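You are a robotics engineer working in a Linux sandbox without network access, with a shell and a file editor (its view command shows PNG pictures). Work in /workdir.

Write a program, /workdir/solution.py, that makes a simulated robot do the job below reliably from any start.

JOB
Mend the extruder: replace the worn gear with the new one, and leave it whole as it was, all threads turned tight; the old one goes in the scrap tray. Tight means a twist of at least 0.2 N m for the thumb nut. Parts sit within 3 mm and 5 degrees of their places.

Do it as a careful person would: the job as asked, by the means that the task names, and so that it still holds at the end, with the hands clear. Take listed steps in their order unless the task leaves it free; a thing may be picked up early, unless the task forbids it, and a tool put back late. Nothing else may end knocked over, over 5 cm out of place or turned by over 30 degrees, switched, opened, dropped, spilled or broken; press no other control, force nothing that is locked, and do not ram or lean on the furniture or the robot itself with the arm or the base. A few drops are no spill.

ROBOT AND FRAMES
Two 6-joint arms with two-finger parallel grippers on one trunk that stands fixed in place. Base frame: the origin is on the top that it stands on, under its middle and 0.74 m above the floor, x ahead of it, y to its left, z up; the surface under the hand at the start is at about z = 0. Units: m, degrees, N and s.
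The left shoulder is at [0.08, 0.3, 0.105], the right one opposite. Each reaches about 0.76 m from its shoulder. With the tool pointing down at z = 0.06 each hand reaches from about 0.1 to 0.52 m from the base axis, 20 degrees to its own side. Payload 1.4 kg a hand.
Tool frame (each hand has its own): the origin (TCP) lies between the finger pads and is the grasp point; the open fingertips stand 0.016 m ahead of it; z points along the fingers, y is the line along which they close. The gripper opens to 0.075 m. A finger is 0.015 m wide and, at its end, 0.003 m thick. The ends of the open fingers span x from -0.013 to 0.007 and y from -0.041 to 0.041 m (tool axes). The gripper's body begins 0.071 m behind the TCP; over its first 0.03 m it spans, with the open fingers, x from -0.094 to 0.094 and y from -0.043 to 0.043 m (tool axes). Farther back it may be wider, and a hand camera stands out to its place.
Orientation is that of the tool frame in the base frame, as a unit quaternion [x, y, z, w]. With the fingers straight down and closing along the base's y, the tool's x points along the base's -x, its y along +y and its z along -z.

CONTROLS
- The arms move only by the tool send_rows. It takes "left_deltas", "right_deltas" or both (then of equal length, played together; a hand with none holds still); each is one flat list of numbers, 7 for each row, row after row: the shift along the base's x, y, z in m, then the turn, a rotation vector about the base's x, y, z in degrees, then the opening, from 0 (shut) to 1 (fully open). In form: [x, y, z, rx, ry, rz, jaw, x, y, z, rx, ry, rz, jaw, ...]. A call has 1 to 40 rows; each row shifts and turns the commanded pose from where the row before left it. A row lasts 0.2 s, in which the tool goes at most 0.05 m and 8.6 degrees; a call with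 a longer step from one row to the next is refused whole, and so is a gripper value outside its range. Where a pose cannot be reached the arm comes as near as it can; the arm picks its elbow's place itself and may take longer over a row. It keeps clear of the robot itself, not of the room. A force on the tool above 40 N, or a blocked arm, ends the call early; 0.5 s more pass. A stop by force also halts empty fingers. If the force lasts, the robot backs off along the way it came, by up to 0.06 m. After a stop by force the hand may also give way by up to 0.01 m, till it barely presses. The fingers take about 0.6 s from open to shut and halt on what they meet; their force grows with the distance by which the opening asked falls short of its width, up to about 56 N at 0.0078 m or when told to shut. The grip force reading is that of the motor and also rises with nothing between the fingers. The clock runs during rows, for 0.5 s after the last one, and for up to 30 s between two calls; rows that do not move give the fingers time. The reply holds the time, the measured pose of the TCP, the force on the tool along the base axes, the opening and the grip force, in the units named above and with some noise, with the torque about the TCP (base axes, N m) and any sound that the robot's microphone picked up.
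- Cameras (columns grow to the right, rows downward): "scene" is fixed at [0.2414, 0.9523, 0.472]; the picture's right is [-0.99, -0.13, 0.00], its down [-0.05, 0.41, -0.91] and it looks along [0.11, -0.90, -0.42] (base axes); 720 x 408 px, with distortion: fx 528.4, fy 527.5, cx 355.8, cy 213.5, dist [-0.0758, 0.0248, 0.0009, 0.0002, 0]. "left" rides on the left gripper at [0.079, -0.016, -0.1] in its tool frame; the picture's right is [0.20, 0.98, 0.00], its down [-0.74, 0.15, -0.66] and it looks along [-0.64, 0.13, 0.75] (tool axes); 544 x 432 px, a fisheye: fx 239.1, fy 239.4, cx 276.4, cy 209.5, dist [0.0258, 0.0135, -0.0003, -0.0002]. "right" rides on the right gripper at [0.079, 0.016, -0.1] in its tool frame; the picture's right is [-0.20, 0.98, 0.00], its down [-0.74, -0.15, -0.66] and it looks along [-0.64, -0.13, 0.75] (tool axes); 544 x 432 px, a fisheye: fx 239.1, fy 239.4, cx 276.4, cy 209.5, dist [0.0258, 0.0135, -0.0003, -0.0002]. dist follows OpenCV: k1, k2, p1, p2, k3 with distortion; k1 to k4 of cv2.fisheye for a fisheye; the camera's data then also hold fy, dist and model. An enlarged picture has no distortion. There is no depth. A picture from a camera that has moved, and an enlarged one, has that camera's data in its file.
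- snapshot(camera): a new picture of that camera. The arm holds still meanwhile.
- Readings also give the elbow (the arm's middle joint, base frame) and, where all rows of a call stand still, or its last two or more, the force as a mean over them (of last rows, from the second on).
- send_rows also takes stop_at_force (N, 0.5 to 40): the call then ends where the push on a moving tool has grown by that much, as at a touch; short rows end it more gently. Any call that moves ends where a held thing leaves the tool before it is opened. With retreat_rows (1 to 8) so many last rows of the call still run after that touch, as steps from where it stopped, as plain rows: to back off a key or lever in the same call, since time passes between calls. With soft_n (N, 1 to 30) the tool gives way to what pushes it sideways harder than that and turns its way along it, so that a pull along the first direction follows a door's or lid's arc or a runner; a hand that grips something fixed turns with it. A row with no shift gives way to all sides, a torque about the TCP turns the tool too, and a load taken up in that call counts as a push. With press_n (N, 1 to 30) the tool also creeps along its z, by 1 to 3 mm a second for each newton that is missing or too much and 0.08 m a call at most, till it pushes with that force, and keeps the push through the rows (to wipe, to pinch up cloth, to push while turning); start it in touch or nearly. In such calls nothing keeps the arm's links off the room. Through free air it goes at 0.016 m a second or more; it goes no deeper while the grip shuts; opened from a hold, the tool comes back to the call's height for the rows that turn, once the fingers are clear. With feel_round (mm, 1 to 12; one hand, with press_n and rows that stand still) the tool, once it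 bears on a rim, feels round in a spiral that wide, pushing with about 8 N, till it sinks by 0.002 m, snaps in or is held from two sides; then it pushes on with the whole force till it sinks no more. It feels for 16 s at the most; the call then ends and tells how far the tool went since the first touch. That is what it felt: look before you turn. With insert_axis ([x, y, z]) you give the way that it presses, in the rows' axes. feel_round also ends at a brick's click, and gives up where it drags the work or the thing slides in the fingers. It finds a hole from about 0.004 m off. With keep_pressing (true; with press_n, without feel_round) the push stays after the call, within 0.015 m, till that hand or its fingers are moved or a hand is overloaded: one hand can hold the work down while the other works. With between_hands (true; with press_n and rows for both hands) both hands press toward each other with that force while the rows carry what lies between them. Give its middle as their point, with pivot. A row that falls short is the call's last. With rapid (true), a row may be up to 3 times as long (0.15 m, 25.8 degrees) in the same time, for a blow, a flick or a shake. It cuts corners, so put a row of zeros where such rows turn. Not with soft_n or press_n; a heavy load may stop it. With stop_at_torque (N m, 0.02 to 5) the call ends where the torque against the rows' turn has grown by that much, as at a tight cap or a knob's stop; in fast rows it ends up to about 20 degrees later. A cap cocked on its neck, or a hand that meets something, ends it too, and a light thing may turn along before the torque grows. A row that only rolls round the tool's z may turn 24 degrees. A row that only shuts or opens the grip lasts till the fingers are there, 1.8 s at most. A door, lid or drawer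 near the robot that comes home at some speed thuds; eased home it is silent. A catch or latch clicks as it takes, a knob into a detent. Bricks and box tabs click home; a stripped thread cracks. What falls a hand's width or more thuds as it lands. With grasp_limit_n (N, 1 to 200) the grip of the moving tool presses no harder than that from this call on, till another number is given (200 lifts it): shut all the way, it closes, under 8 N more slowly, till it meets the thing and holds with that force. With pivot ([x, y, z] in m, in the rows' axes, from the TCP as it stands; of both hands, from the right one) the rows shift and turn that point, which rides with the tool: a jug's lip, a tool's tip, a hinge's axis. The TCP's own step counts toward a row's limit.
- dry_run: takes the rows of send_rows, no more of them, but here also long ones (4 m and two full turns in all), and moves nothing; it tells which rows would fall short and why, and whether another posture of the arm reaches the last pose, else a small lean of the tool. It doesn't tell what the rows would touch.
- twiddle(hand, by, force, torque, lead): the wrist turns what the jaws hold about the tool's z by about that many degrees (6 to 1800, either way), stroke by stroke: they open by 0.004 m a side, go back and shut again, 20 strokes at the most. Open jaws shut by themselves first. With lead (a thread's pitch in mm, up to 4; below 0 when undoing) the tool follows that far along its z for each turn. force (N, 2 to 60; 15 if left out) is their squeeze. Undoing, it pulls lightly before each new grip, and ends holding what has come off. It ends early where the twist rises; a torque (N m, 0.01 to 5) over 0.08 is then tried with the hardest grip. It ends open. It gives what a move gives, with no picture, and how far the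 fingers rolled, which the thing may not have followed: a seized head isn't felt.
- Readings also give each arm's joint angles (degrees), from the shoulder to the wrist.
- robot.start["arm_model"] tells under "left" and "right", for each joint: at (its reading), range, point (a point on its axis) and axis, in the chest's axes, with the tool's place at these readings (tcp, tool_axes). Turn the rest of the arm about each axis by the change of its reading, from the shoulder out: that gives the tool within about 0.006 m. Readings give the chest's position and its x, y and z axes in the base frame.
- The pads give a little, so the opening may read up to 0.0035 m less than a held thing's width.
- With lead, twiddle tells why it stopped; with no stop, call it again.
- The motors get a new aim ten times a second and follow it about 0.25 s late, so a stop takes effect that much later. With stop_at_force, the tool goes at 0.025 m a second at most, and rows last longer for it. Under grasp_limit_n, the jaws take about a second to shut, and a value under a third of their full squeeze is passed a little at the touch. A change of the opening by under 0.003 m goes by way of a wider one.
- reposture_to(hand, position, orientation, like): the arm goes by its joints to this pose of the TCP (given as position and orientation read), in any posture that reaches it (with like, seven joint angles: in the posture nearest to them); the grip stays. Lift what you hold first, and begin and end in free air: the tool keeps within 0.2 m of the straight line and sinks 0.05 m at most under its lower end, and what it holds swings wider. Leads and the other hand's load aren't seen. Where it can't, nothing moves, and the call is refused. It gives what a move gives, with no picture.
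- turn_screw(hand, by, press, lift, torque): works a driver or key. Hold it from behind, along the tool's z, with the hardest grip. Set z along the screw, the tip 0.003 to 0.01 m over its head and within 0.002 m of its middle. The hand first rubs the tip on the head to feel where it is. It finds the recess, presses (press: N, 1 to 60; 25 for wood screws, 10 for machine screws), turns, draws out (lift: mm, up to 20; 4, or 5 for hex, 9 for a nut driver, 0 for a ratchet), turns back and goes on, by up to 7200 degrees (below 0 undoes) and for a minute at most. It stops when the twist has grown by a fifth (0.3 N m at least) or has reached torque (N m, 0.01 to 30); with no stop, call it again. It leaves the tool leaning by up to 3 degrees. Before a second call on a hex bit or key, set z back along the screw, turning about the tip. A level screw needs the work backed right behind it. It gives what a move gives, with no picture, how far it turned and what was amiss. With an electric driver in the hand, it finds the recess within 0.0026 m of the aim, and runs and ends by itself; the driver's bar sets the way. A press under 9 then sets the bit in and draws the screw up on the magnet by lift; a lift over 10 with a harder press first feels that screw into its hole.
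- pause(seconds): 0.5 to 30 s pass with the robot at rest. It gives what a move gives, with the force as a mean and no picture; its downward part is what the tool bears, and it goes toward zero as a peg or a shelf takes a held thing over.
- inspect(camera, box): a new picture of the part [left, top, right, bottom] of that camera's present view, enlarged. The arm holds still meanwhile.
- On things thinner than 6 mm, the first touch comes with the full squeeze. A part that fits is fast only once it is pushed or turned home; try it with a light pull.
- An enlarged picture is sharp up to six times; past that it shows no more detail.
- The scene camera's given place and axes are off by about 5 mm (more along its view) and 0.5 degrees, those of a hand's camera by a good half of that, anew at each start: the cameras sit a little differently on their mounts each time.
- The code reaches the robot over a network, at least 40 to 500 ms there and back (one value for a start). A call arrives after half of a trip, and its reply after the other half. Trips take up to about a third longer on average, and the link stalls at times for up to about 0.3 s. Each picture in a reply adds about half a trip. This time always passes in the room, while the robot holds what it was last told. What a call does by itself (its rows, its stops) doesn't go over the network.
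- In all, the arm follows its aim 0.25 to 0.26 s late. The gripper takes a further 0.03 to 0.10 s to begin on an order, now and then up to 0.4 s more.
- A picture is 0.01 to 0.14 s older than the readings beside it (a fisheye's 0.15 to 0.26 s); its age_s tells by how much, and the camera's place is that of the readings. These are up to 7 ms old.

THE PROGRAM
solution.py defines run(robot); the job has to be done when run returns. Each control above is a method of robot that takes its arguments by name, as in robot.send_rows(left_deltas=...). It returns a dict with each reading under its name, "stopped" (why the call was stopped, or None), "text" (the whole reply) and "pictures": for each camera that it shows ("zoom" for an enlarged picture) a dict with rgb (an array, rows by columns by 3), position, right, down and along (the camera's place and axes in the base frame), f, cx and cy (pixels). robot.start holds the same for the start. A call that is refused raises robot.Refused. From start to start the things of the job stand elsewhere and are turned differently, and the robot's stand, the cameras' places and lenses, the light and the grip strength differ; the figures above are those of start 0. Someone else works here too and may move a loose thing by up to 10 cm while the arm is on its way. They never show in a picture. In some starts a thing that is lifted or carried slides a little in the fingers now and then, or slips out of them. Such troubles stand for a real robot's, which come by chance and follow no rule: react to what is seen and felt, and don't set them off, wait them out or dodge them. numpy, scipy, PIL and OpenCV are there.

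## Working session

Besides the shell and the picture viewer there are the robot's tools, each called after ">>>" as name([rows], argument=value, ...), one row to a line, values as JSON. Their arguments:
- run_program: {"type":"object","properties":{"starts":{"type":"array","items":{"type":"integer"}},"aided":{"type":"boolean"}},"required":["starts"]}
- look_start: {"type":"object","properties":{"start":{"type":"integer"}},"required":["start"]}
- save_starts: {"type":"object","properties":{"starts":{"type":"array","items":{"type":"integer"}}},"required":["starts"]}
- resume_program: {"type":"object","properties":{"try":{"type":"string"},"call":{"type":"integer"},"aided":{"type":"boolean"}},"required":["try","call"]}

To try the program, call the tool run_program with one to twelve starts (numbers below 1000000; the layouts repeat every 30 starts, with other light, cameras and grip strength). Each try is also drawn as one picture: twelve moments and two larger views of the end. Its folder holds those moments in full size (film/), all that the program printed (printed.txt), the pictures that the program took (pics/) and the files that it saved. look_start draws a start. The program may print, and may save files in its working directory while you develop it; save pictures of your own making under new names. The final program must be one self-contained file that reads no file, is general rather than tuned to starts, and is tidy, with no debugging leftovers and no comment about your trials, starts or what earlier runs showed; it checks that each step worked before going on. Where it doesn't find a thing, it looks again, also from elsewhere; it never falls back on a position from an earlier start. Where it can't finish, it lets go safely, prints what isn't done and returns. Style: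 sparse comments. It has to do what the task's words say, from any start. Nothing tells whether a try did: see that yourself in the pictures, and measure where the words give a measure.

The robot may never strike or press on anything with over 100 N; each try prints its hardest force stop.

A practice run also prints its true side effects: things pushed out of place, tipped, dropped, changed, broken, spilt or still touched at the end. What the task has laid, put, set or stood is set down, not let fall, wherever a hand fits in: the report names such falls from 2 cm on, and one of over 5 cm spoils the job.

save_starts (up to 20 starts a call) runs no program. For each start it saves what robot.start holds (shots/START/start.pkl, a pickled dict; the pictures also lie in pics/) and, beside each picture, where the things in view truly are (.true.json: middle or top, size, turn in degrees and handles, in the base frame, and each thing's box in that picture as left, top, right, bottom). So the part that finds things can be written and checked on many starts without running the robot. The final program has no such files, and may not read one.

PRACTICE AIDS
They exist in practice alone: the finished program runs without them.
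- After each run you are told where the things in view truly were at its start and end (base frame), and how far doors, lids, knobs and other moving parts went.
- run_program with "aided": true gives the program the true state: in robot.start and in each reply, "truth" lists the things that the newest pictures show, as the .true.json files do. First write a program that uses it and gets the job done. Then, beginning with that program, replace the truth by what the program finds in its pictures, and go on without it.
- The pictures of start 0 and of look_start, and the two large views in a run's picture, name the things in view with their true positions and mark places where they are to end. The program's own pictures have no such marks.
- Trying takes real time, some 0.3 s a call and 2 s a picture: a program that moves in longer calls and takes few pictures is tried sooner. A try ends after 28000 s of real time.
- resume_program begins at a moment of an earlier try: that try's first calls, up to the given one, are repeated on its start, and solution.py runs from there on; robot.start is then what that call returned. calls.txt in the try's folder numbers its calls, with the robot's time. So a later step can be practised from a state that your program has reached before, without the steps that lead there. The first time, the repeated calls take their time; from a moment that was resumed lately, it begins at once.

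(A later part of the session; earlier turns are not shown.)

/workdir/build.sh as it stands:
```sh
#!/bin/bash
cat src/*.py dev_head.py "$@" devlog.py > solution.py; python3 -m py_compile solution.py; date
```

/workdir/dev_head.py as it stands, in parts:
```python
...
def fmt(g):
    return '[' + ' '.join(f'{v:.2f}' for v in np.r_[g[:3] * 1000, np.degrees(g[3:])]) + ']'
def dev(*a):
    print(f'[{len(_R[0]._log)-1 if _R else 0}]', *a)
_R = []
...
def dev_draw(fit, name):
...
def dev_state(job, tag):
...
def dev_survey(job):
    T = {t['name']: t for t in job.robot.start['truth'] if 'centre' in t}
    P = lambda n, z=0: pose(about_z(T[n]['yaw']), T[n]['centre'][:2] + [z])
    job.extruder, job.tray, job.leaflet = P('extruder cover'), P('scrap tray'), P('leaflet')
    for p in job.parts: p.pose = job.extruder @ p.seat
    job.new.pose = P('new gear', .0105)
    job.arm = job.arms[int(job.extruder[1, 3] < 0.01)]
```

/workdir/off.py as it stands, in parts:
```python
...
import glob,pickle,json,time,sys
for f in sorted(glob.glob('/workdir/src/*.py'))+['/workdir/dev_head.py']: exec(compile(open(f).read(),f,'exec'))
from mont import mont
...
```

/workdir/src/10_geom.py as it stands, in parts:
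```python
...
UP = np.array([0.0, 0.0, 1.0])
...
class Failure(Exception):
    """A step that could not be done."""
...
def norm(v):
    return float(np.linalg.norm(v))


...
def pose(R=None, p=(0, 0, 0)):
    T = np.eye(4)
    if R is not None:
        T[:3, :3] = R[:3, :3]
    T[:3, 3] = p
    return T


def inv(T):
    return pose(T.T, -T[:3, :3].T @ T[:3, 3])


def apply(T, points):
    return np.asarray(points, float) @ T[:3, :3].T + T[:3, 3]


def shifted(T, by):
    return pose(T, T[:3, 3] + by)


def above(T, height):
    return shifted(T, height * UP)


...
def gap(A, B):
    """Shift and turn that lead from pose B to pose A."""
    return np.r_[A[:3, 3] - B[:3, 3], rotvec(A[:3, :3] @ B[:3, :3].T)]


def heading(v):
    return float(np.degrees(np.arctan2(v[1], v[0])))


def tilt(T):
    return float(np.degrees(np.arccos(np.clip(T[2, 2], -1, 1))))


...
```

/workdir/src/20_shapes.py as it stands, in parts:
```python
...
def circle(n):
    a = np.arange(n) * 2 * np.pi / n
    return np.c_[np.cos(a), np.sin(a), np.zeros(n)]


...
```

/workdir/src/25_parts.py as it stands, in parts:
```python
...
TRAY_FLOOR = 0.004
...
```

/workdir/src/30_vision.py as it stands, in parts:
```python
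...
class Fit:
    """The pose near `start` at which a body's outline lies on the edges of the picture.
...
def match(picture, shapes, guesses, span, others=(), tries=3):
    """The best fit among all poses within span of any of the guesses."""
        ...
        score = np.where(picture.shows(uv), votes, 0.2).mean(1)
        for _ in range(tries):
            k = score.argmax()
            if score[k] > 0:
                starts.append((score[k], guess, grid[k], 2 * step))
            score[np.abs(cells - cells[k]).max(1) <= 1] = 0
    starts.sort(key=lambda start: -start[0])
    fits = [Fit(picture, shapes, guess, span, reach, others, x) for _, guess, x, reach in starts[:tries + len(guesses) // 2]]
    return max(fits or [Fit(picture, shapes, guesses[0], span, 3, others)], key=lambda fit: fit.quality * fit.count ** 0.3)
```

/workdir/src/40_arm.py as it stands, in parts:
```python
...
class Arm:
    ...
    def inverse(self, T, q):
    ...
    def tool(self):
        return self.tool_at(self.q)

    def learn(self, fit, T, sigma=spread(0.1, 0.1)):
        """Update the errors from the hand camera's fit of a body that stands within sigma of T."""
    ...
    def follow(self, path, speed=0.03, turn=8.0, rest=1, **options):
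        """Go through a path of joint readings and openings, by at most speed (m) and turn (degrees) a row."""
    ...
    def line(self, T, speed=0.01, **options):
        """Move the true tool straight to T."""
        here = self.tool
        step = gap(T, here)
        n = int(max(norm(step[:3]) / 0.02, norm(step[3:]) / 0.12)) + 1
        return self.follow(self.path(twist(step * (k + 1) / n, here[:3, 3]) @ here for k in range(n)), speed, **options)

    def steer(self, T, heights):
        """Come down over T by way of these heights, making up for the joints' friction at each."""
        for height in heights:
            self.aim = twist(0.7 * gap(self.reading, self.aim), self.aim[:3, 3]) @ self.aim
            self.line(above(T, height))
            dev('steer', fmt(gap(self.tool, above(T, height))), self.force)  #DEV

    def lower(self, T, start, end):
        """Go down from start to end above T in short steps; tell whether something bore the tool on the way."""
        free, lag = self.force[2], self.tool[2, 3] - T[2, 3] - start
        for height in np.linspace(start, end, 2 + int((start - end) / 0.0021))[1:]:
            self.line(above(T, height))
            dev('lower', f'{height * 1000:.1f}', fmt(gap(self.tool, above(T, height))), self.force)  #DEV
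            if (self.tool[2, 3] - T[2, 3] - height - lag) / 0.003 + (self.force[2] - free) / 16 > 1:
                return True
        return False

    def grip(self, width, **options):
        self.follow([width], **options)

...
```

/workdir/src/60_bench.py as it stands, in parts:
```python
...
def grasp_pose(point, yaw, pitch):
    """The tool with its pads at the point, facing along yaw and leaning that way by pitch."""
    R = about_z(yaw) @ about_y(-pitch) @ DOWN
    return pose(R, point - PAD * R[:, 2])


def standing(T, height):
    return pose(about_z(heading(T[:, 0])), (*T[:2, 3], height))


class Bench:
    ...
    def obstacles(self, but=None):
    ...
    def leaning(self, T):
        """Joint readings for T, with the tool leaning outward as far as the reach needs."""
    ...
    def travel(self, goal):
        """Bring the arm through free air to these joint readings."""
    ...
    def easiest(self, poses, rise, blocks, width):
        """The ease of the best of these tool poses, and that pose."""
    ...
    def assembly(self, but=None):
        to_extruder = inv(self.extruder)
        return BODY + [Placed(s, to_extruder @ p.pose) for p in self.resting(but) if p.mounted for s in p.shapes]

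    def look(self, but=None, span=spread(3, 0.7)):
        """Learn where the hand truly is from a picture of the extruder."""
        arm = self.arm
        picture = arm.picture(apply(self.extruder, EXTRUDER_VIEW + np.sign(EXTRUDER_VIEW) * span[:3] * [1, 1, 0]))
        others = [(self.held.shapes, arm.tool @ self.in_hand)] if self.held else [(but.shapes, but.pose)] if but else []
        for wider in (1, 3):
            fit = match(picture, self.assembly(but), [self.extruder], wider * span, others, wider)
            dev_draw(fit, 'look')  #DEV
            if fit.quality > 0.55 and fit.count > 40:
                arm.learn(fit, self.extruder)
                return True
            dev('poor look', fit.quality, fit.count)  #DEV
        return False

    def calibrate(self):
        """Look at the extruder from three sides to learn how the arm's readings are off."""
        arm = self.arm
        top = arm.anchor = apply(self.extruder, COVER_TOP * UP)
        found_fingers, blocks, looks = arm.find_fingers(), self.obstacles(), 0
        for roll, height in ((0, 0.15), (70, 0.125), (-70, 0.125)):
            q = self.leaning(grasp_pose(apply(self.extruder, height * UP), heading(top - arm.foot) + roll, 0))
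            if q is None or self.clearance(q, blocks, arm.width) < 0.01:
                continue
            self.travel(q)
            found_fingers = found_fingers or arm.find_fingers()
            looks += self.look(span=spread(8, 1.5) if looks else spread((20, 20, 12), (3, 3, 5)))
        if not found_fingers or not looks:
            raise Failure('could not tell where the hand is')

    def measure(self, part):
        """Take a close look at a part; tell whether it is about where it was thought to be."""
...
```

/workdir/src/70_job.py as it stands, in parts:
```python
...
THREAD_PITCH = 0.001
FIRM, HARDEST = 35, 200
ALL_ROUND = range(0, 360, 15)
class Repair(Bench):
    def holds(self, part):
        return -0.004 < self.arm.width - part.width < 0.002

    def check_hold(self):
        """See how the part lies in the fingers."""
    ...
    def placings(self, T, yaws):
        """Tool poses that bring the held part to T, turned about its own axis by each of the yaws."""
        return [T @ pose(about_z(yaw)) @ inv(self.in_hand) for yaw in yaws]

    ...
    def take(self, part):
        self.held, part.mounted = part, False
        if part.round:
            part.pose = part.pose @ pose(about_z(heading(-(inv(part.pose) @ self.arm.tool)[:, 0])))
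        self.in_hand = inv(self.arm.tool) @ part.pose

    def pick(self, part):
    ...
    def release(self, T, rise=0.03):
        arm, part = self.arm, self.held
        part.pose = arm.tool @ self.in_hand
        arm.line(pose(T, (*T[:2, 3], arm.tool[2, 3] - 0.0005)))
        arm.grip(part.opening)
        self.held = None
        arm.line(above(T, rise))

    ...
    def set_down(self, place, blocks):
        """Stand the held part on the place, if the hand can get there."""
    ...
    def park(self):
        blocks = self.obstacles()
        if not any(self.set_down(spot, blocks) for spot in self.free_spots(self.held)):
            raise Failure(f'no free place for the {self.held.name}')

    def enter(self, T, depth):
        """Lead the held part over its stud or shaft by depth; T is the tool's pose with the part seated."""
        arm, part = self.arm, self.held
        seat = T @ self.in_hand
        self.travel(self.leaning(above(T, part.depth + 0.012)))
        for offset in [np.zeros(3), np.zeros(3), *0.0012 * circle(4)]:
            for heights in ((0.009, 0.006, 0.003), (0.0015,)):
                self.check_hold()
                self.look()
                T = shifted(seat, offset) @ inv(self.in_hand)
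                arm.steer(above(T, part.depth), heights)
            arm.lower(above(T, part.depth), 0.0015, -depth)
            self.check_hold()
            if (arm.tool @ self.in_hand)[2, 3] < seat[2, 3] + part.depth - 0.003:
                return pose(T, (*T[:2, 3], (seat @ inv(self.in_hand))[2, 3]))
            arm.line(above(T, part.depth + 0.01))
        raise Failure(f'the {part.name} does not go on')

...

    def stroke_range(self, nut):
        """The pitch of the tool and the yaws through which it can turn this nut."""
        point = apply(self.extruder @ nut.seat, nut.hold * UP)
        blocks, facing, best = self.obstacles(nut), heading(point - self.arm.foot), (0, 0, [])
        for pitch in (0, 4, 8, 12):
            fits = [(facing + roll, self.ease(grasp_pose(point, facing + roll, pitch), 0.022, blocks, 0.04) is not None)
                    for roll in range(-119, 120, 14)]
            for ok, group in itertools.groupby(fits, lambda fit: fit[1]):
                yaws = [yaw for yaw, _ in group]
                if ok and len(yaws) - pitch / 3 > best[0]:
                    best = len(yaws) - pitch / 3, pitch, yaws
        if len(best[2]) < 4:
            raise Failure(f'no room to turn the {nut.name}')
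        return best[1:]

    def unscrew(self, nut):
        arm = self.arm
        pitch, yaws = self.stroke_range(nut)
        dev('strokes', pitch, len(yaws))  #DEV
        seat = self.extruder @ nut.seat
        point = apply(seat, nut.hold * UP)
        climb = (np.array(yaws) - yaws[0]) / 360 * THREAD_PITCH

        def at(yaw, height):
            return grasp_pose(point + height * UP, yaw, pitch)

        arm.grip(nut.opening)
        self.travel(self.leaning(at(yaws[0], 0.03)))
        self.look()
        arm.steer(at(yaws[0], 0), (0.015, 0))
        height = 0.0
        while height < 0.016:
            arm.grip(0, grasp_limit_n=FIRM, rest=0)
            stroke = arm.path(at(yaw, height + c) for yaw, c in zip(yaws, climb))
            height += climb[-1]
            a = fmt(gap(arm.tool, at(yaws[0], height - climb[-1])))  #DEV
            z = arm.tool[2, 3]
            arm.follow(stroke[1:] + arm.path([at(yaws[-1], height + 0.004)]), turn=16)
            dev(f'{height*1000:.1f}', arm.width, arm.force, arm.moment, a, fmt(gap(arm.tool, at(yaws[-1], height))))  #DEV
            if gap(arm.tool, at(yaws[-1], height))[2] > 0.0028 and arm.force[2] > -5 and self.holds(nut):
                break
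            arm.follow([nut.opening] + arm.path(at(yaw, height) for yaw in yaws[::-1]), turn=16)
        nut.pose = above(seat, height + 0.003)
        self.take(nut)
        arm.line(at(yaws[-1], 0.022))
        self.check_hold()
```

View /workdir/v/a.jpg

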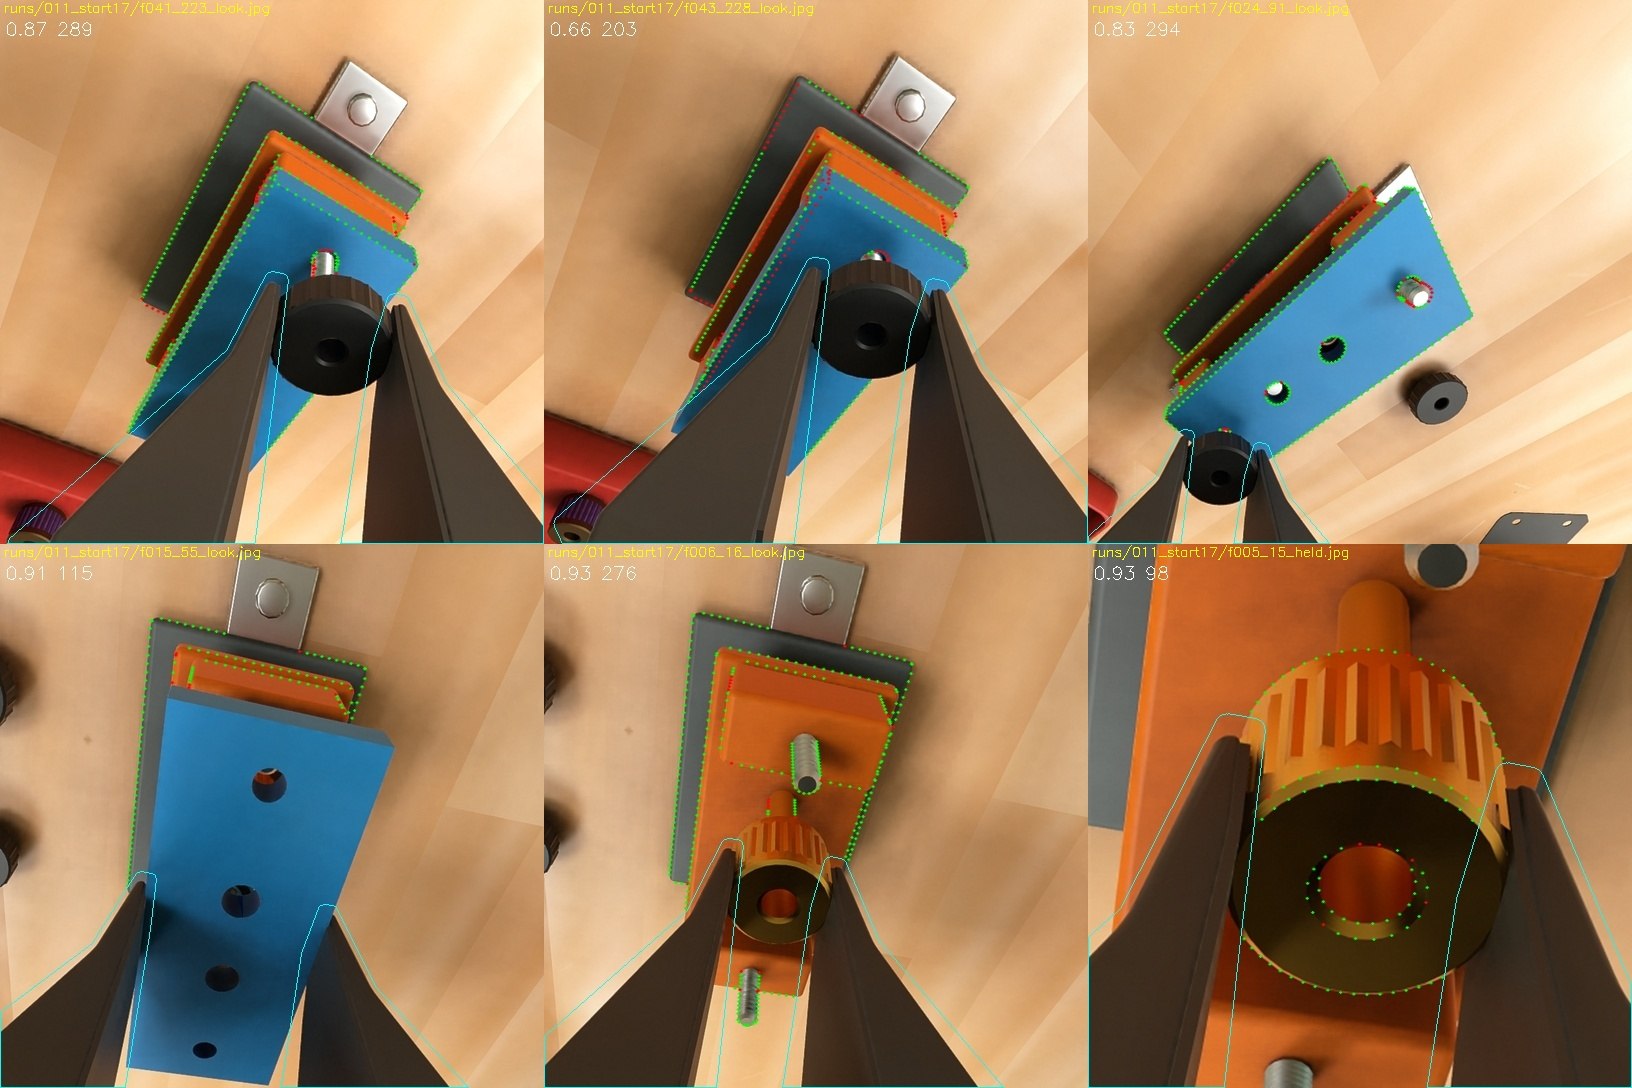

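```bash
cd /workdir && python3 - <<'EOF'
s=open('src/30_vision.py').read()
s=s.replace('''    return max(fits or [Fit(picture, shapes, guesses[0], span, 3, others)], key=lambda fit: fit.quality * fit.count ** 0.3)''','''    return max(fits + [Fit(picture, shapes, guesses[0], span, 6, others)], key=lambda fit: fit.quality * fit.count ** 0.3)''')
open('src/30_vision.py','w').write(s)
s=open('src/60_bench.py').read()
a=s.index('        for wider in (1, 3):');b=s.index('    def calibrate(')
s=s[:a]+'''        for wider, wanted in ((1, 0.75), (3, 0.65)):
            fit = match(picture, self.assembly(but), [self.extruder], wider * span, others, wider + 1)
            dev_draw(fit, 'look')  #DEV
            if fit.quality > wanted and fit.count > 40:
                dev(f'look {fit.quality:.2f} {fit.count}')  #DEV
                arm.learn(fit, self.extruder)
                return True
            dev('poor look', fit.quality, fit.count)  #DEV
        return False

'''+s[b:]
open('src/60_bench.py','w').write(s)
s=open('src/40_arm.py').read()
s=s.replace('''    def lower(self, T, start, end):
        """Go down from start to end above T in short steps; tell whether something bore the tool on the way."""
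        free, lag = self.force[2], self.tool[2, 3] - T[2, 3] - start
        for height in np.linspace(start, end, 2 + int((start - end) / 0.0021))[1:]:''','''    def lower(self, T, start, end, step=0.0025):
        """Go down from start to end above T in short steps; tell whether something bore the tool on the way."""
        free, lag = self.force[2], self.tool[2, 3] - T[2, 3] - start
        for height in np.linspace(start, end, 2 + int((start - end) / step - 0.01))[1:]:''')
s=s.replace('''    def grip(self''','''    def wiggle(self, radius):
        """Stir the tool round where it is told to be."""
        centre = self.aim
        goals = [shifted(centre, radius * step) for step in (*circle(8), circle(8)[0], np.zeros(3))]
        self.follow([self.inverse(goal, self.q) for goal in goals])

    def grip(self''')
open('src/40_arm.py','w').write(s)

s=open('src/70_job.py').read()
a=s.index('    def enter(');b=s.index('    def stroke_range(')
s=s[:a]+'''    def enter(self, T):
        """Lead the held part onto the end of its stud or shaft; T is the tool's pose with the part seated."""
        arm, part = self.arm, self.held
        seat = T @ self.in_hand

        def entered():
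            return (arm.tool @ self.in_hand)[2, 3] < seat[2, 3] + part.depth - 0.0036

        self.travel(self.leaning(above(T, part.depth + 0.012)))
        for offset in [np.zeros(3), np.zeros(3), *0.0012 * circle(4)]:
            for heights in ((0.007, 0.004), (0.0015,)):
                self.look()
                self.check_hold()
                T = shifted(seat, offset) @ inv(self.in_hand)
                arm.steer(above(T, part.depth), heights)
            arm.lower(above(T, part.depth), 0.0015, -ENTRY)
            for radius in (0.0012, 0.002):
                if not entered():
                    arm.wiggle(radius)
                    dev('wiggled', fmt(gap(arm.tool, above(T, part.depth))), arm.force)  #DEV
            if entered():
                self.check_hold()
            if entered():
                return seat @ inv(self.in_hand)
            arm.line(above(T, part.depth + 0.01))
        raise Failure(f'the {part.name} does not go on')

    def check_seat(self, part):
        """Make sure by eye that a part that was let go on the extruder sits in its place."""
        seat = self.extruder @ part.seat
        self.look(part)
        if not self.measure(part):
            raise Failure(f'the {part.name} is not on its seat')
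        dev('seated', fmt(gap(part.pose, seat)))  #DEV
        if norm(gap(part.pose, seat)[:3]) > 0.002 or tilt(part.pose) > 3:
            raise Failure(f'the {part.name} does not sit right')
        part.pose = standing(part.pose, seat[2, 3])

    def slide_on(self, part):
        arm = self.arm
        self.pick(part)
        poses = self.placings(self.extruder @ part.seat, ALL_ROUND if part.round else [0])
        T = self.easiest(poses, part.depth + 0.008, self.obstacles(), part.opening)[1]
        if T is None:
            raise Failure(f'the {part.name} lies badly in the fingers')
        T = self.enter(T)
        if not arm.lower(T, part.depth - ENTRY, 0.002, 0.005):
            arm.lower(T, 0.002, -0.004)
        self.release(T, part.depth + 0.008)
        part.mounted = True
        self.check_seat(part)

'''+s[b:]
s=s.replace("FIRM, HARDEST","ENTRY = 0.006\nFIRM, HARDEST")
a=s.index('    def unscrew(')
s=s[:a]+'''    def unscrew(self, nut):
        arm, strokes = self.arm, Strokes(self, nut)
        arm.grip(nut.opening)
        self.travel(self.leaning(strokes.at(0, 0.03)))
        self.look()
        arm.steer(strokes.at(0), (0.015, 0))
        while True:
            arm.grip(0, grasp_limit_n=FIRM, rest=0)
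            if not self.holds(nut) or strokes.height > nut.depth:
                raise Failure(f'the {nut.name} does not come off')
            arm.follow(strokes.path(1, THREAD_PITCH), turn=16)
            strokes.height += strokes.sweep / 360 * THREAD_PITCH
            dev(f'{strokes.height*1000:.1f}', arm.width, arm.force, arm.moment, fmt(gap(arm.tool, strokes.at(strokes.sweep))))  #DEV
            if strokes.height > 0.0045:
                nut.pose, before = above(strokes.seat, strokes.height), arm.tool
                arm.line(strokes.at(strokes.sweep, 0.005))
                dev('pull', arm.force, fmt(gap(arm.tool, before)))  #DEV
                if arm.tool[2, 3] - before[2, 3] > 0.003 and self.holds(nut):
                    break
                arm.line(strokes.at(strokes.sweep), rest=0)
            arm.follow([nut.opening] + strokes.path(-1), turn=16)
        nut.pose = arm.tool @ inv(before) @ nut.pose
        self.take(nut)
        arm.line(strokes.at(strokes.sweep, 0.022 - strokes.height))
        self.check_hold()

    def screw_on(self, nut):
        arm, strokes = self.arm, Strokes(self, nut)
        self.pick(nut)
        upright = pose(p=strokes.seat[:3, 3])
        T = self.enter(self.placings(upright, [strokes.first + strokes.sweep])[0])
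        strokes.height = (arm.tool @ self.in_hand)[2, 3] - upright[2, 3]
        dev('thread starts', strokes.height)  #DEV
        poses = self.placings(above(upright, strokes.height - 0.002), strokes.first + strokes.angles[::-1])
        arm.line(poses[0])
        arm.follow(arm.path(poses), turn=16)
        self.held, nut.mounted = None, True
        idle = []
        while strokes.height > -0.003:
            strokes.height -= (strokes.sweep - strokes.angle()) / 360 * THREAD_PITCH
            arm.follow([nut.opening] + strokes.path(1, start=strokes.angle()), turn=16)
            if len(idle) > 2 and idle[-1] - np.median(idle[:-1]) > 0.15:
                if self.tighten(strokes, np.median(idle[:-1])):
                    break
                idle.pop()
                continue
            arm.grip(0, grasp_limit_n=FIRM, rest=0)
            free = arm.follow(strokes.path(-1, 2 * THREAD_PITCH), turn=16, stop_at_torque=0.3)
            idle.append(strokes.torque(0) if free else 1.0)
            dev(f'{strokes.height*1000:.1f}', arm.width, arm.force, arm.moment, fmt(gap(arm.tool, strokes.at(0))), idle[-1])  #DEV
        else:
            raise Failure(f'the {nut.name} does not get tight')
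        arm.grip(nut.opening)
        arm.line(strokes.at(strokes.angle(), 0.02))
        nut.pose = strokes.seat
        self.check_seat(nut)

    def tighten(self, strokes, idle):
        self.arm.grip(0, grasp_limit_n=HARDEST)
        torques = [0.0]
        for angle in np.arange(strokes.sweep - 8, max(0, strokes.sweep - 120), -5):
            self.arm.line(strokes.at(angle))
            torques.append(strokes.torque(angle) - idle)
            dev('tighten', angle, self.arm.width, self.arm.force, self.arm.moment, f'{strokes.angle() - angle:.2f} {torques[-1]:.2f}')  #DEV
            if min(torques[-2:]) > 0.4:
                return True
        return np.mean(torques[-3:]) > 0.3


class Strokes:
    """The hand's poses as it turns a thumb nut; angles run from 0 to sweep, the way that undoes it."""

    def __init__(self, job, nut):
        self.arm, self.seat, self.hold, self.height = job.arm, job.extruder @ nut.seat, nut.hold, 0.0
        self.pitch, yaws = job.stroke_range(nut)
        dev('strokes', self.pitch, len(yaws))  #DEV
        self.first, self.sweep, self.angles = yaws[0], yaws[-1] - yaws[0], np.array(yaws) - yaws[0]

    def at(self, angle, lift=0.0):
        point = self.seat[:3, 3] + (self.hold + max(self.height, 0) + lift) * UP
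        return grasp_pose(point, self.first + angle, self.pitch)

    def angle(self):
        middle = self.sweep / 2
        return (heading(-self.arm.tool[:, 0]) - self.first - middle + 180) % 360 - 180 + middle

    def path(self, way, lead=0.0, start=-1):
        angles = self.angles[self.angles > start][::way]
        return self.arm.path(self.at(angle, (angle - angles[0]) / 360 * lead) for angle in angles)

    def torque(self, angle):
        """The twist on the nut, from the motors' reading and from how far the soft wrist lags behind angle."""
        return (self.arm.moment[2] + (self.angle() - angle) / 6.5) / 2


'''
open('src/70_job.py','w').write(s)
EOF
cat > ex7.py <<'EOF'
def run(robot):
    j=Repair(robot);dev_survey(j);arm=j.arm
    try:
        j.calibrate()
        for nut in j.nuts: j.unscrew(nut);j.park()
        j.pick(j.cover);j.park()
        j.pick(j.worn)
        if not j.set_down(apply(j.tray,TRAY_FLOOR*UP),j.obstacles(j.tray)): print('TRAY OUT OF REACH');j.park()
        dev_state(j,'open')
        j.slide_on(j.new);j.slide_on(j.cover);dev_state(j,'cover')
        for nut in j.nuts: j.screw_on(nut)
        print('RESULT done')
    except Failure as e:
        print('RESULT',e)
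        robot.pause(seconds=2);robot.snapshot(camera=arm.side);robot.snapshot(camera='scene')
EOF
python3 - <<'EOF'
s=open('/workdir/dev_head.py').read()
s=s.replace('''    print(f'[{len(_R[0]._log)-1 if _R else 0}]', *a)''','''    if not _R: return print(*a)
    with open('dev.txt', 'a') as f: print(f'[{len(_R[0]._log)-1}]', *a, file=f)''')
open('/workdir/dev_head.py','w').write(s)
EOF
./build.sh ex7.py
```

```text
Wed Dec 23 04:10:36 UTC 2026
```

>>> run_program(starts=[0,1,2,4,7,8,10,11,14,19,21,28], aided=true)

```text
start 0: the program ran to its end; ended at 312 s after 107 calls; force stops 0; side effects: none; picture: runs/012_start0/film.png
truly, at the start (base frame, m): idler bearing middle [0.308, 0.167, 0.049], turned -135.0 degrees; new gear middle [0.356, 0.325, 0.011], turned 90.0 degrees; extruder cover middle [0.318, 0.177, 0.066], turned -135.0 degrees; thumb nut middle [0.346, 0.205, 0.079], turned -135.0 degrees; thumb nut middle [0.29, 0.148, 0.079], turned -135.0 degrees; worn gear middle [0.327, 0.185, 0.049], turned -135.0 degrees; scrap tray top [0.431, 0.176, 0.004], turned -116.0 degrees; filament reel middle [0.255, -0.396, 0.033], turned -135.0 degrees; scrap tray middle [0.431, 0.176, 0.015], turned -116.0 degrees; leaflet middle [0.578, -0.023, 0.133], turned -135.0 degrees
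truly, at the end (base frame, m): idler bearing middle [0.308, 0.167, 0.049], turned -135.0 degrees; new gear middle [0.356, 0.325, 0.011], turned 90.0 degrees; extruder cover middle [0.318, 0.177, 0.066], turned -135.0 degrees; thumb nut middle [0.25, 0.11, 0.008], turned -18.0 degrees; thumb nut middle [0.279, 0.277, 0.008], turned 40.0 degrees; worn gear middle [0.327, 0.185, 0.049], turned -135.0 degrees; scrap tray top [0.431, 0.176, 0.004], turned -116.0 degrees; filament reel middle [0.255, -0.396, 0.033], turned -135.0 degrees; scrap tray middle [0.431, 0.176, 0.015], turned -116.0 degrees; leaflet middle [0.578, -0.023, 0.133], turned -135.0 degrees
RESULT the arm was stopped (stopped in row 30 (left hand): the held thing left the tool; the commanded pose is now the measured one)

start 1: the program ran to its end; ended at 507 s after 223 calls; force stops 0; side effects: none; picture: runs/012_start1/film.png
truly, at the start (base frame, m): new gear middle [0.285, 0.2, 0.011], turned -117.0 degrees; extruder cover middle [0.354, 0.141, 0.066], turned -135.0 degrees; thumb nut middle [0.382, 0.17, 0.079], turned -135.0 degrees; thumb nut middle [0.325, 0.113, 0.079], turned -135.0 degrees; worn gear middle [0.362, 0.15, 0.049], turned -135.0 degrees; scrap tray top [0.53, 0.276, 0.004], turned -135.0 degrees; scrap tray middle [0.53, 0.276, 0.015], turned -135.0 degrees; filament reel middle [0.29, -0.431, 0.033], turned -135.0 degrees; leaflet middle [0.585, 0.004, 0.133], turned -128.0 degrees
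truly, at the end (base frame, m): idler bearing middle [0.344, 0.132, 0.049], turned -135.0 degrees; new gear middle [0.362, 0.15, 0.049], turned 75.0 degrees; extruder cover middle [0.353, 0.141, 0.066], turned -135.0 degrees; thumb nut middle [0.254, 0.042, 0.008], turned -79.0 degrees; thumb nut middle [0.386, 0.237, 0.008], turned 16.0 degrees; worn gear middle [0.53, 0.277, 0.015], turned 105.0 degrees; scrap tray top [0.53, 0.276, 0.004], turned -135.0 degrees; filament reel middle [0.29, -0.431, 0.033], turned -135.0 degrees; scrap tray middle [0.53, 0.276, 0.015], turned -135.0 degrees; leaflet middle [0.585, 0.004, 0.133], turned -128.0 degrees
RESULT the thumb nut by the idler is not where it was

start 2: the program ran to its end; ended at 867 s after 329 calls; force stops 0; side effects: none; picture: runs/012_start2/film.png
truly, at the start (base frame, m): new gear middle [0.177, 0.179, 0.011], turned -135.0 degrees; extruder cover middle [0.283, 0.071, 0.066], turned -135.0 degrees; thumb nut middle [0.311, 0.099, 0.079], turned -135.0 degrees; thumb nut middle [0.255, 0.042, 0.079], turned -135.0 degrees; worn gear middle [0.291, 0.079, 0.049], turned -135.0 degrees; scrap tray top [0.375, 0.033, 0.004], turned -118.0 degrees; filament reel middle [0.219, -0.502, 0.033], turned -135.0 degrees; leaflet middle [0.546, -0.058, 0.133], turned -136.0 degrees; scrap tray middle [0.375, 0.033, 0.015], turned -118.0 degrees
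truly, at the end (base frame, m): extruder cover middle [0.283, 0.071, 0.066], turned -135.0 degrees; thumb nut middle [0.311, 0.099, 0.079], turned 35.0 degrees; thumb nut middle [0.255, 0.042, 0.079], turned 40.0 degrees; worn gear middle [0.374, 0.032, 0.015], turned -105.0 degrees; scrap tray top [0.376, 0.033, 0.004], turned -118.0 degrees; scrap tray middle [0.376, 0.033, 0.015], turned -118.0 degrees; leaflet middle [0.546, -0.058, 0.133], turned -136.0 degrees; filament reel middle [0.219, -0.502, 0.033], turned -135.0 degrees
RESULT done

start 4: the program ran to its end; ended at 499 s after 194 calls; force stops 0; side effects: none; picture: runs/012_start4/film.png
truly, at the start (base frame, m): new gear middle [0.322, 0.038, 0.011], turned -103.0 degrees; extruder cover middle [0.389, 0.177, 0.066], turned -135.0 degrees; thumb nut middle [0.417, 0.205, 0.079], turned -135.0 degrees; thumb nut middle [0.361, 0.148, 0.079], turned -135.0 degrees; worn gear middle [0.397, 0.185, 0.049], turned -135.0 degrees; scrap tray top [0.566, 0.311, 0.004], turned -135.0 degrees; filament reel middle [0.325, -0.396, 0.033], turned -135.0 degrees; scrap tray middle [0.566, 0.311, 0.015], turned -135.0 degrees; leaflet middle [0.533, -0.032, 0.133], turned -143.0 degrees
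truly, at the end (base frame, m): idler bearing middle [0.379, 0.167, 0.049], turned -135.0 degrees; new gear middle [0.398, 0.185, 0.049], turned 118.0 degrees; extruder cover middle [0.233, 0.103, 0.005], turned 121.0 degrees; thumb nut middle [0.372, 0.297, 0.008], turned -8.0 degrees; thumb nut middle [0.314, 0.236, 0.008], turned 37.0 degrees; worn gear middle [0.564, 0.311, 0.015], turned 105.0 degrees; scrap tray top [0.566, 0.311, 0.004], turned -135.0 degrees; filament reel middle [0.325, -0.396, 0.033], turned -135.0 degrees; leaflet middle [0.533, -0.032, 0.133], turned -143.0 degrees; scrap tray middle [0.566, 0.311, 0.015], turned -135.0 degrees
RESULT the arm was stopped (stopped in row 8 (left hand): the held thing left the tool; the commanded pose is now the measured one)

start 7: the program ran to its end; ended at 915 s after 328 calls; force stops 0; side effects: none; picture: runs/012_start7/film.png
truly, at the start (base frame, m): new gear middle [0.293, -0.038, 0.011], turned -149.0 degrees; extruder cover middle [0.354, 0.141, 0.066], turned -135.0 degrees; thumb nut middle [0.382, 0.17, 0.079], turned -135.0 degrees; thumb nut middle [0.325, 0.113, 0.079], turned -135.0 degrees; worn gear middle [0.362, 0.15, 0.049], turned -135.0 degrees; scrap tray top [0.53, 0.276, 0.004], turned -135.0 degrees; scrap tray middle [0.53, 0.276, 0.015], turned -135.0 degrees; filament reel middle [0.29, -0.431, 0.033], turned -135.0 degrees; leaflet middle [0.573, -0.059, 0.133], turned -139.0 degrees
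truly, at the end (base frame, m): new gear middle [0.362, 0.15, 0.049], turned -165.0 degrees; extruder cover middle [0.353, 0.141, 0.066], turned -135.0 degrees; thumb nut middle [0.382, 0.17, 0.079], turned 39.0 degrees; thumb nut middle [0.325, 0.113, 0.079], turned 41.0 degrees; worn gear middle [0.528, 0.278, 0.015], turned -120.0 degrees; scrap tray top [0.53, 0.276, 0.004], turned -135.0 degrees; filament reel middle [0.29, -0.431, 0.033], turned -135.0 degrees; scrap tray middle [0.53, 0.276, 0.015], turned -135.0 degrees; leaflet middle [0.573, -0.059, 0.133], turned -139.0 degrees
RESULT done

start 8: the program ran to its end; ended at 815 s after 332 calls; force stops 0; side effects: none; picture: runs/012_start8/film.png
truly, at the start (base frame, m): idler bearing middle [0.25, 0.286, 0.049], turned -90.0 degrees; new gear middle [0.342, 0.137, 0.011], turned 104.0 degrees; extruder cover middle [0.25, 0.3, 0.066], turned -90.0 degrees; thumb nut middle [0.25, 0.34, 0.079], turned -90.0 degrees; thumb nut middle [0.25, 0.26, 0.079], turned -90.0 degrees; scrap tray top [0.211, 0.419, 0.004], turned -145.0 degrees; leaflet middle [0.585, 0.4, 0.133], turned -82.0 degrees; scrap tray middle [0.211, 0.419, 0.015], turned -145.0 degrees; filament reel middle [0.61, -0.15, 0.033], turned -90.0 degrees
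truly, at the end (base frame, m): idler bearing middle [0.25, 0.286, 0.049], turned -90.0 degrees; new gear middle [0.25, 0.312, 0.049], turned 46.0 degrees; extruder cover middle [0.25, 0.299, 0.066], turned -90.0 degrees; thumb nut middle [0.25, 0.34, 0.079], turned 80.0 degrees; thumb nut middle [0.25, 0.26, 0.079], turned 93.0 degrees; worn gear middle [0.211, 0.418, 0.015], turned 45.0 degrees; scrap tray top [0.211, 0.419, 0.004], turned -145.0 degrees; scrap tray middle [0.211, 0.419, 0.015], turned -145.0 degrees; filament reel middle [0.61, -0.15, 0.033], turned -90.0 degrees; leaflet middle [0.585, 0.4, 0.133], turned -82.0 degrees
RESULT done

start 10: the program ran to its end; ended at 572 s after 224 calls; force stops 0; side effects: none; picture: runs/012_start10/film.png
truly, at the start (base frame, m): new gear middle [0.237, -0.208, 0.011], turned -164.0 degrees; extruder cover middle [0.424, -0.212, 0.066], turned -45.0 degrees; thumb nut middle [0.396, -0.184, 0.079], turned -45.0 degrees; thumb nut middle [0.453, -0.24, 0.079], turned -45.0 degrees; worn gear middle [0.416, -0.204, 0.049], turned -45.0 degrees; scrap tray top [0.29, -0.035, 0.004], turned -45.0 degrees; filament reel middle [0.361, 0.361, 0.033], turned -45.0 degrees; leaflet middle [0.532, 0.038, 0.133], turned -38.0 degrees; scrap tray middle [0.29, -0.035, 0.015], turned -45.0 degrees
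truly, at the end (base frame, m): idler bearing middle [0.434, -0.222, 0.049], turned -45.0 degrees; new gear middle [0.416, -0.204, 0.049], turned 120.0 degrees; extruder cover middle [0.424, -0.212, 0.066], turned -45.0 degrees; thumb nut middle [0.405, -0.331, 0.008], turned 18.0 degrees; thumb nut middle [0.345, -0.272, 0.008], turned -4.0 degrees; worn gear middle [0.291, -0.034, 0.015], turned 45.0 degrees; scrap tray top [0.29, -0.035, 0.004], turned -45.0 degrees; filament reel middle [0.361, 0.361, 0.033], turned -45.0 degrees; scrap tray middle [0.29, -0.035, 0.015], turned -45.0 degrees; leaflet middle [0.532, 0.038, 0.133], turned -38.0 degrees
RESULT the cover does not sit right

start 11: the program ran to its end; ended at 840 s after 335 calls; force stops 0; side effects: none; picture: runs/012_start11/film.png
truly, at the start (base frame, m): new gear middle [0.277, 0.08, 0.011], turned 106.0 degrees; extruder cover middle [0.318, 0.177, 0.066], turned -135.0 degrees; thumb nut middle [0.346, 0.205, 0.079], turned -135.0 degrees; thumb nut middle [0.29, 0.148, 0.079], turned -135.0 degrees; scrap tray top [0.495, 0.311, 0.004], turned -135.0 degrees; filament reel middle [0.255, -0.396, 0.033], turned -135.0 degrees; scrap tray middle [0.495, 0.311, 0.015], turned -135.0 degrees; leaflet middle [0.616, 0.005, 0.133], turned -134.0 degrees
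truly, at the end (base frame, m): extruder cover middle [0.318, 0.176, 0.066], turned -135.0 degrees; thumb nut middle [0.346, 0.205, 0.079], turned 45.0 degrees; thumb nut middle [0.29, 0.148, 0.079], turned 47.0 degrees; worn gear middle [0.494, 0.312, 0.015], turned 60.0 degrees; scrap tray top [0.495, 0.311, 0.004], turned -135.0 degrees; filament reel middle [0.255, -0.396, 0.033], turned -135.0 degrees; scrap tray middle [0.495, 0.311, 0.015], turned -135.0 degrees; leaflet middle [0.616, 0.005, 0.133], turned -134.0 degrees
RESULT done

start 14: the program ran to its end; ended at 829 s after 331 calls; force stops 0; side effects: none; picture: runs/012_start14/film.png
truly, at the start (base frame, m): idler bearing middle [0.379, 0.167, 0.049], turned -135.0 degrees; new gear middle [0.24, 0.116, 0.011], turned -137.0 degrees; extruder cover middle [0.389, 0.177, 0.066], turned -135.0 degrees; thumb nut middle [0.417, 0.205, 0.079], turned -135.0 degrees; thumb nut middle [0.361, 0.148, 0.079], turned -135.0 degrees; worn gear middle [0.397, 0.185, 0.049], turned -135.0 degrees; scrap tray top [0.566, 0.311, 0.004], turned -135.0 degrees; filament reel middle [0.325, -0.396, 0.033], turned -135.0 degrees; scrap tray middle [0.566, 0.311, 0.015], turned -135.0 degrees; leaflet middle [0.576, -0.054, 0.133], turned -151.0 degrees
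truly, at the end (base frame, m): idler bearing middle [0.379, 0.167, 0.049], turned -135.0 degrees; new gear middle [0.397, 0.186, 0.049], turned 135.0 degrees; extruder cover middle [0.389, 0.176, 0.066], turned -135.0 degrees; thumb nut middle [0.417, 0.205, 0.079], turned 46.0 degrees; thumb nut middle [0.361, 0.148, 0.079], turned 39.0 degrees; worn gear middle [0.311, 0.057, 0.011], turned -45.0 degrees; scrap tray top [0.566, 0.311, 0.004], turned -135.0 degrees; filament reel middle [0.325, -0.396, 0.033], turned -135.0 degrees; scrap tray middle [0.566, 0.311, 0.015], turned -135.0 degrees; leaflet middle [0.576, -0.054, 0.133], turned -151.0 degrees
TRAY OUT OF REACH
RESULT done

start 19: the program ran to its end; ended at 400 s after 159 calls; force stops 0; side effects: none; picture: runs/012_start19/film.png
truly, at the start (base frame, m): idler bearing middle [0.293, -0.081, 0.049], turned -45.0 degrees; new gear middle [0.172, -0.044, 0.011], turned -73.0 degrees; extruder cover middle [0.283, -0.071, 0.066], turned -45.0 degrees; thumb nut middle [0.255, -0.042, 0.079], turned -45.0 degrees; thumb nut middle [0.311, -0.099, 0.079], turned -45.0 degrees; worn gear middle [0.274, -0.062, 0.049], turned -45.0 degrees; scrap tray top [0.382, -0.016, 0.004], turned -78.0 degrees; filament reel middle [0.219, 0.502, 0.033], turned -45.0 degrees; scrap tray middle [0.382, -0.016, 0.015], turned -78.0 degrees; leaflet middle [0.535, 0.139, 0.133], turned -41.0 degrees; small spool middle [0.339, 0.495, 0.527], turned -45.0 degrees
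truly, at the end (base frame, m): idler bearing middle [0.293, -0.081, 0.049], turned -45.0 degrees; new gear middle [0.218, 0.03, 0.011], turned -71.0 degrees; extruder cover middle [0.386, -0.23, 0.005], turned -165.0 degrees; thumb nut middle [0.263, -0.188, 0.008], turned -14.0 degrees; thumb nut middle [0.205, -0.129, 0.008], turned 147.0 degrees; worn gear middle [0.383, -0.017, 0.015], turned 45.0 degrees; scrap tray top [0.382, -0.016, 0.004], turned -78.0 degrees; filament reel middle [0.219, 0.502, 0.033], turned -45.0 degrees; scrap tray middle [0.382, -0.016, 0.015], turned -78.0 degrees; leaflet middle [0.535, 0.139, 0.133], turned -41.0 degrees; small spool middle [0.339, 0.495, 0.527], turned -45.0 degrees
RESULT the new gear is not where it was

start 21: the program ran to its end; ended at 786 s after 333 calls; force stops 0; side effects: none; picture: runs/012_start21/film.png
truly, at the start (base frame, m): idler bearing middle [0.222, -0.01, 0.049], turned -45.0 degrees; new gear middle [0.421, -0.053, 0.011], turned 102.0 degrees; extruder cover middle [0.212, 0.0, 0.066], turned -45.0 degrees; thumb nut middle [0.184, 0.028, 0.079], turned -45.0 degrees; thumb nut middle [0.24, -0.028, 0.079], turned -45.0 degrees; worn gear middle [0.204, 0.008, 0.049], turned -45.0 degrees; scrap tray top [0.3, 0.071, 0.004], turned 63.0 degrees; leaflet middle [0.389, 0.323, 0.133], turned -52.0 degrees; scrap tray middle [0.3, 0.071, 0.015], turned 63.0 degrees; filament reel middle [0.148, 0.573, 0.033], turned -45.0 degrees
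truly, at the end (base frame, m): idler bearing middle [0.222, -0.01, 0.049], turned -45.0 degrees; new gear middle [0.203, 0.008, 0.049], turned 91.0 degrees; extruder cover middle [0.212, 0.0, 0.066], turned -45.0 degrees; thumb nut middle [0.184, 0.028, 0.079], turned 116.0 degrees; thumb nut middle [0.24, -0.028, 0.079], turned 139.0 degrees; worn gear middle [0.234, -0.14, 0.011], turned 30.0 degrees; scrap tray top [0.3, 0.071, 0.004], turned 63.0 degrees; leaflet middle [0.389, 0.323, 0.133], turned -52.0 degrees; scrap tray middle [0.3, 0.071, 0.015], turned 63.0 degrees; filament reel middle [0.148, 0.573, 0.033], turned -45.0 degrees
TRAY OUT OF REACH
RESULT done

start 28: the program ran to its end; ended at 492 s after 193 calls; force stops 0; side effects: none; picture: runs/012_start28/film.png
truly, at the start (base frame, m): new gear middle [0.231, 0.043, 0.011], turned -167.0 degrees; extruder cover middle [0.354, 0.141, 0.066], turned -135.0 degrees; thumb nut middle [0.382, 0.17, 0.079], turned -135.0 degrees; thumb nut middle [0.325, 0.113, 0.079], turned -135.0 degrees; worn gear middle [0.362, 0.15, 0.049], turned -135.0 degrees; scrap tray top [0.53, 0.276, 0.004], turned -135.0 degrees; scrap tray middle [0.53, 0.276, 0.015], turned -135.0 degrees; filament reel middle [0.29, -0.431, 0.033], turned -135.0 degrees; leaflet middle [0.617, -0.027, 0.133], turned -140.0 degrees
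truly, at the end (base frame, m): idler bearing middle [0.344, 0.132, 0.049], turned -135.0 degrees; new gear middle [0.362, 0.15, 0.049], turned 120.0 degrees; extruder cover middle [0.343, 0.402, 0.005], turned -166.0 degrees; thumb nut middle [0.335, 0.26, 0.008], turned -3.0 degrees; thumb nut middle [0.274, 0.199, 0.008], turned 48.0 degrees; worn gear middle [0.528, 0.277, 0.015], turned 105.0 degrees; scrap tray top [0.53, 0.276, 0.004], turned -135.0 degrees; scrap tray middle [0.53, 0.276, 0.015], turned -135.0 degrees; filament reel middle [0.29, -0.431, 0.033], turned -135.0 degrees; leaflet middle [0.617, -0.027, 0.133], turned -140.0 degrees
RESULT the cover is not where it was
```

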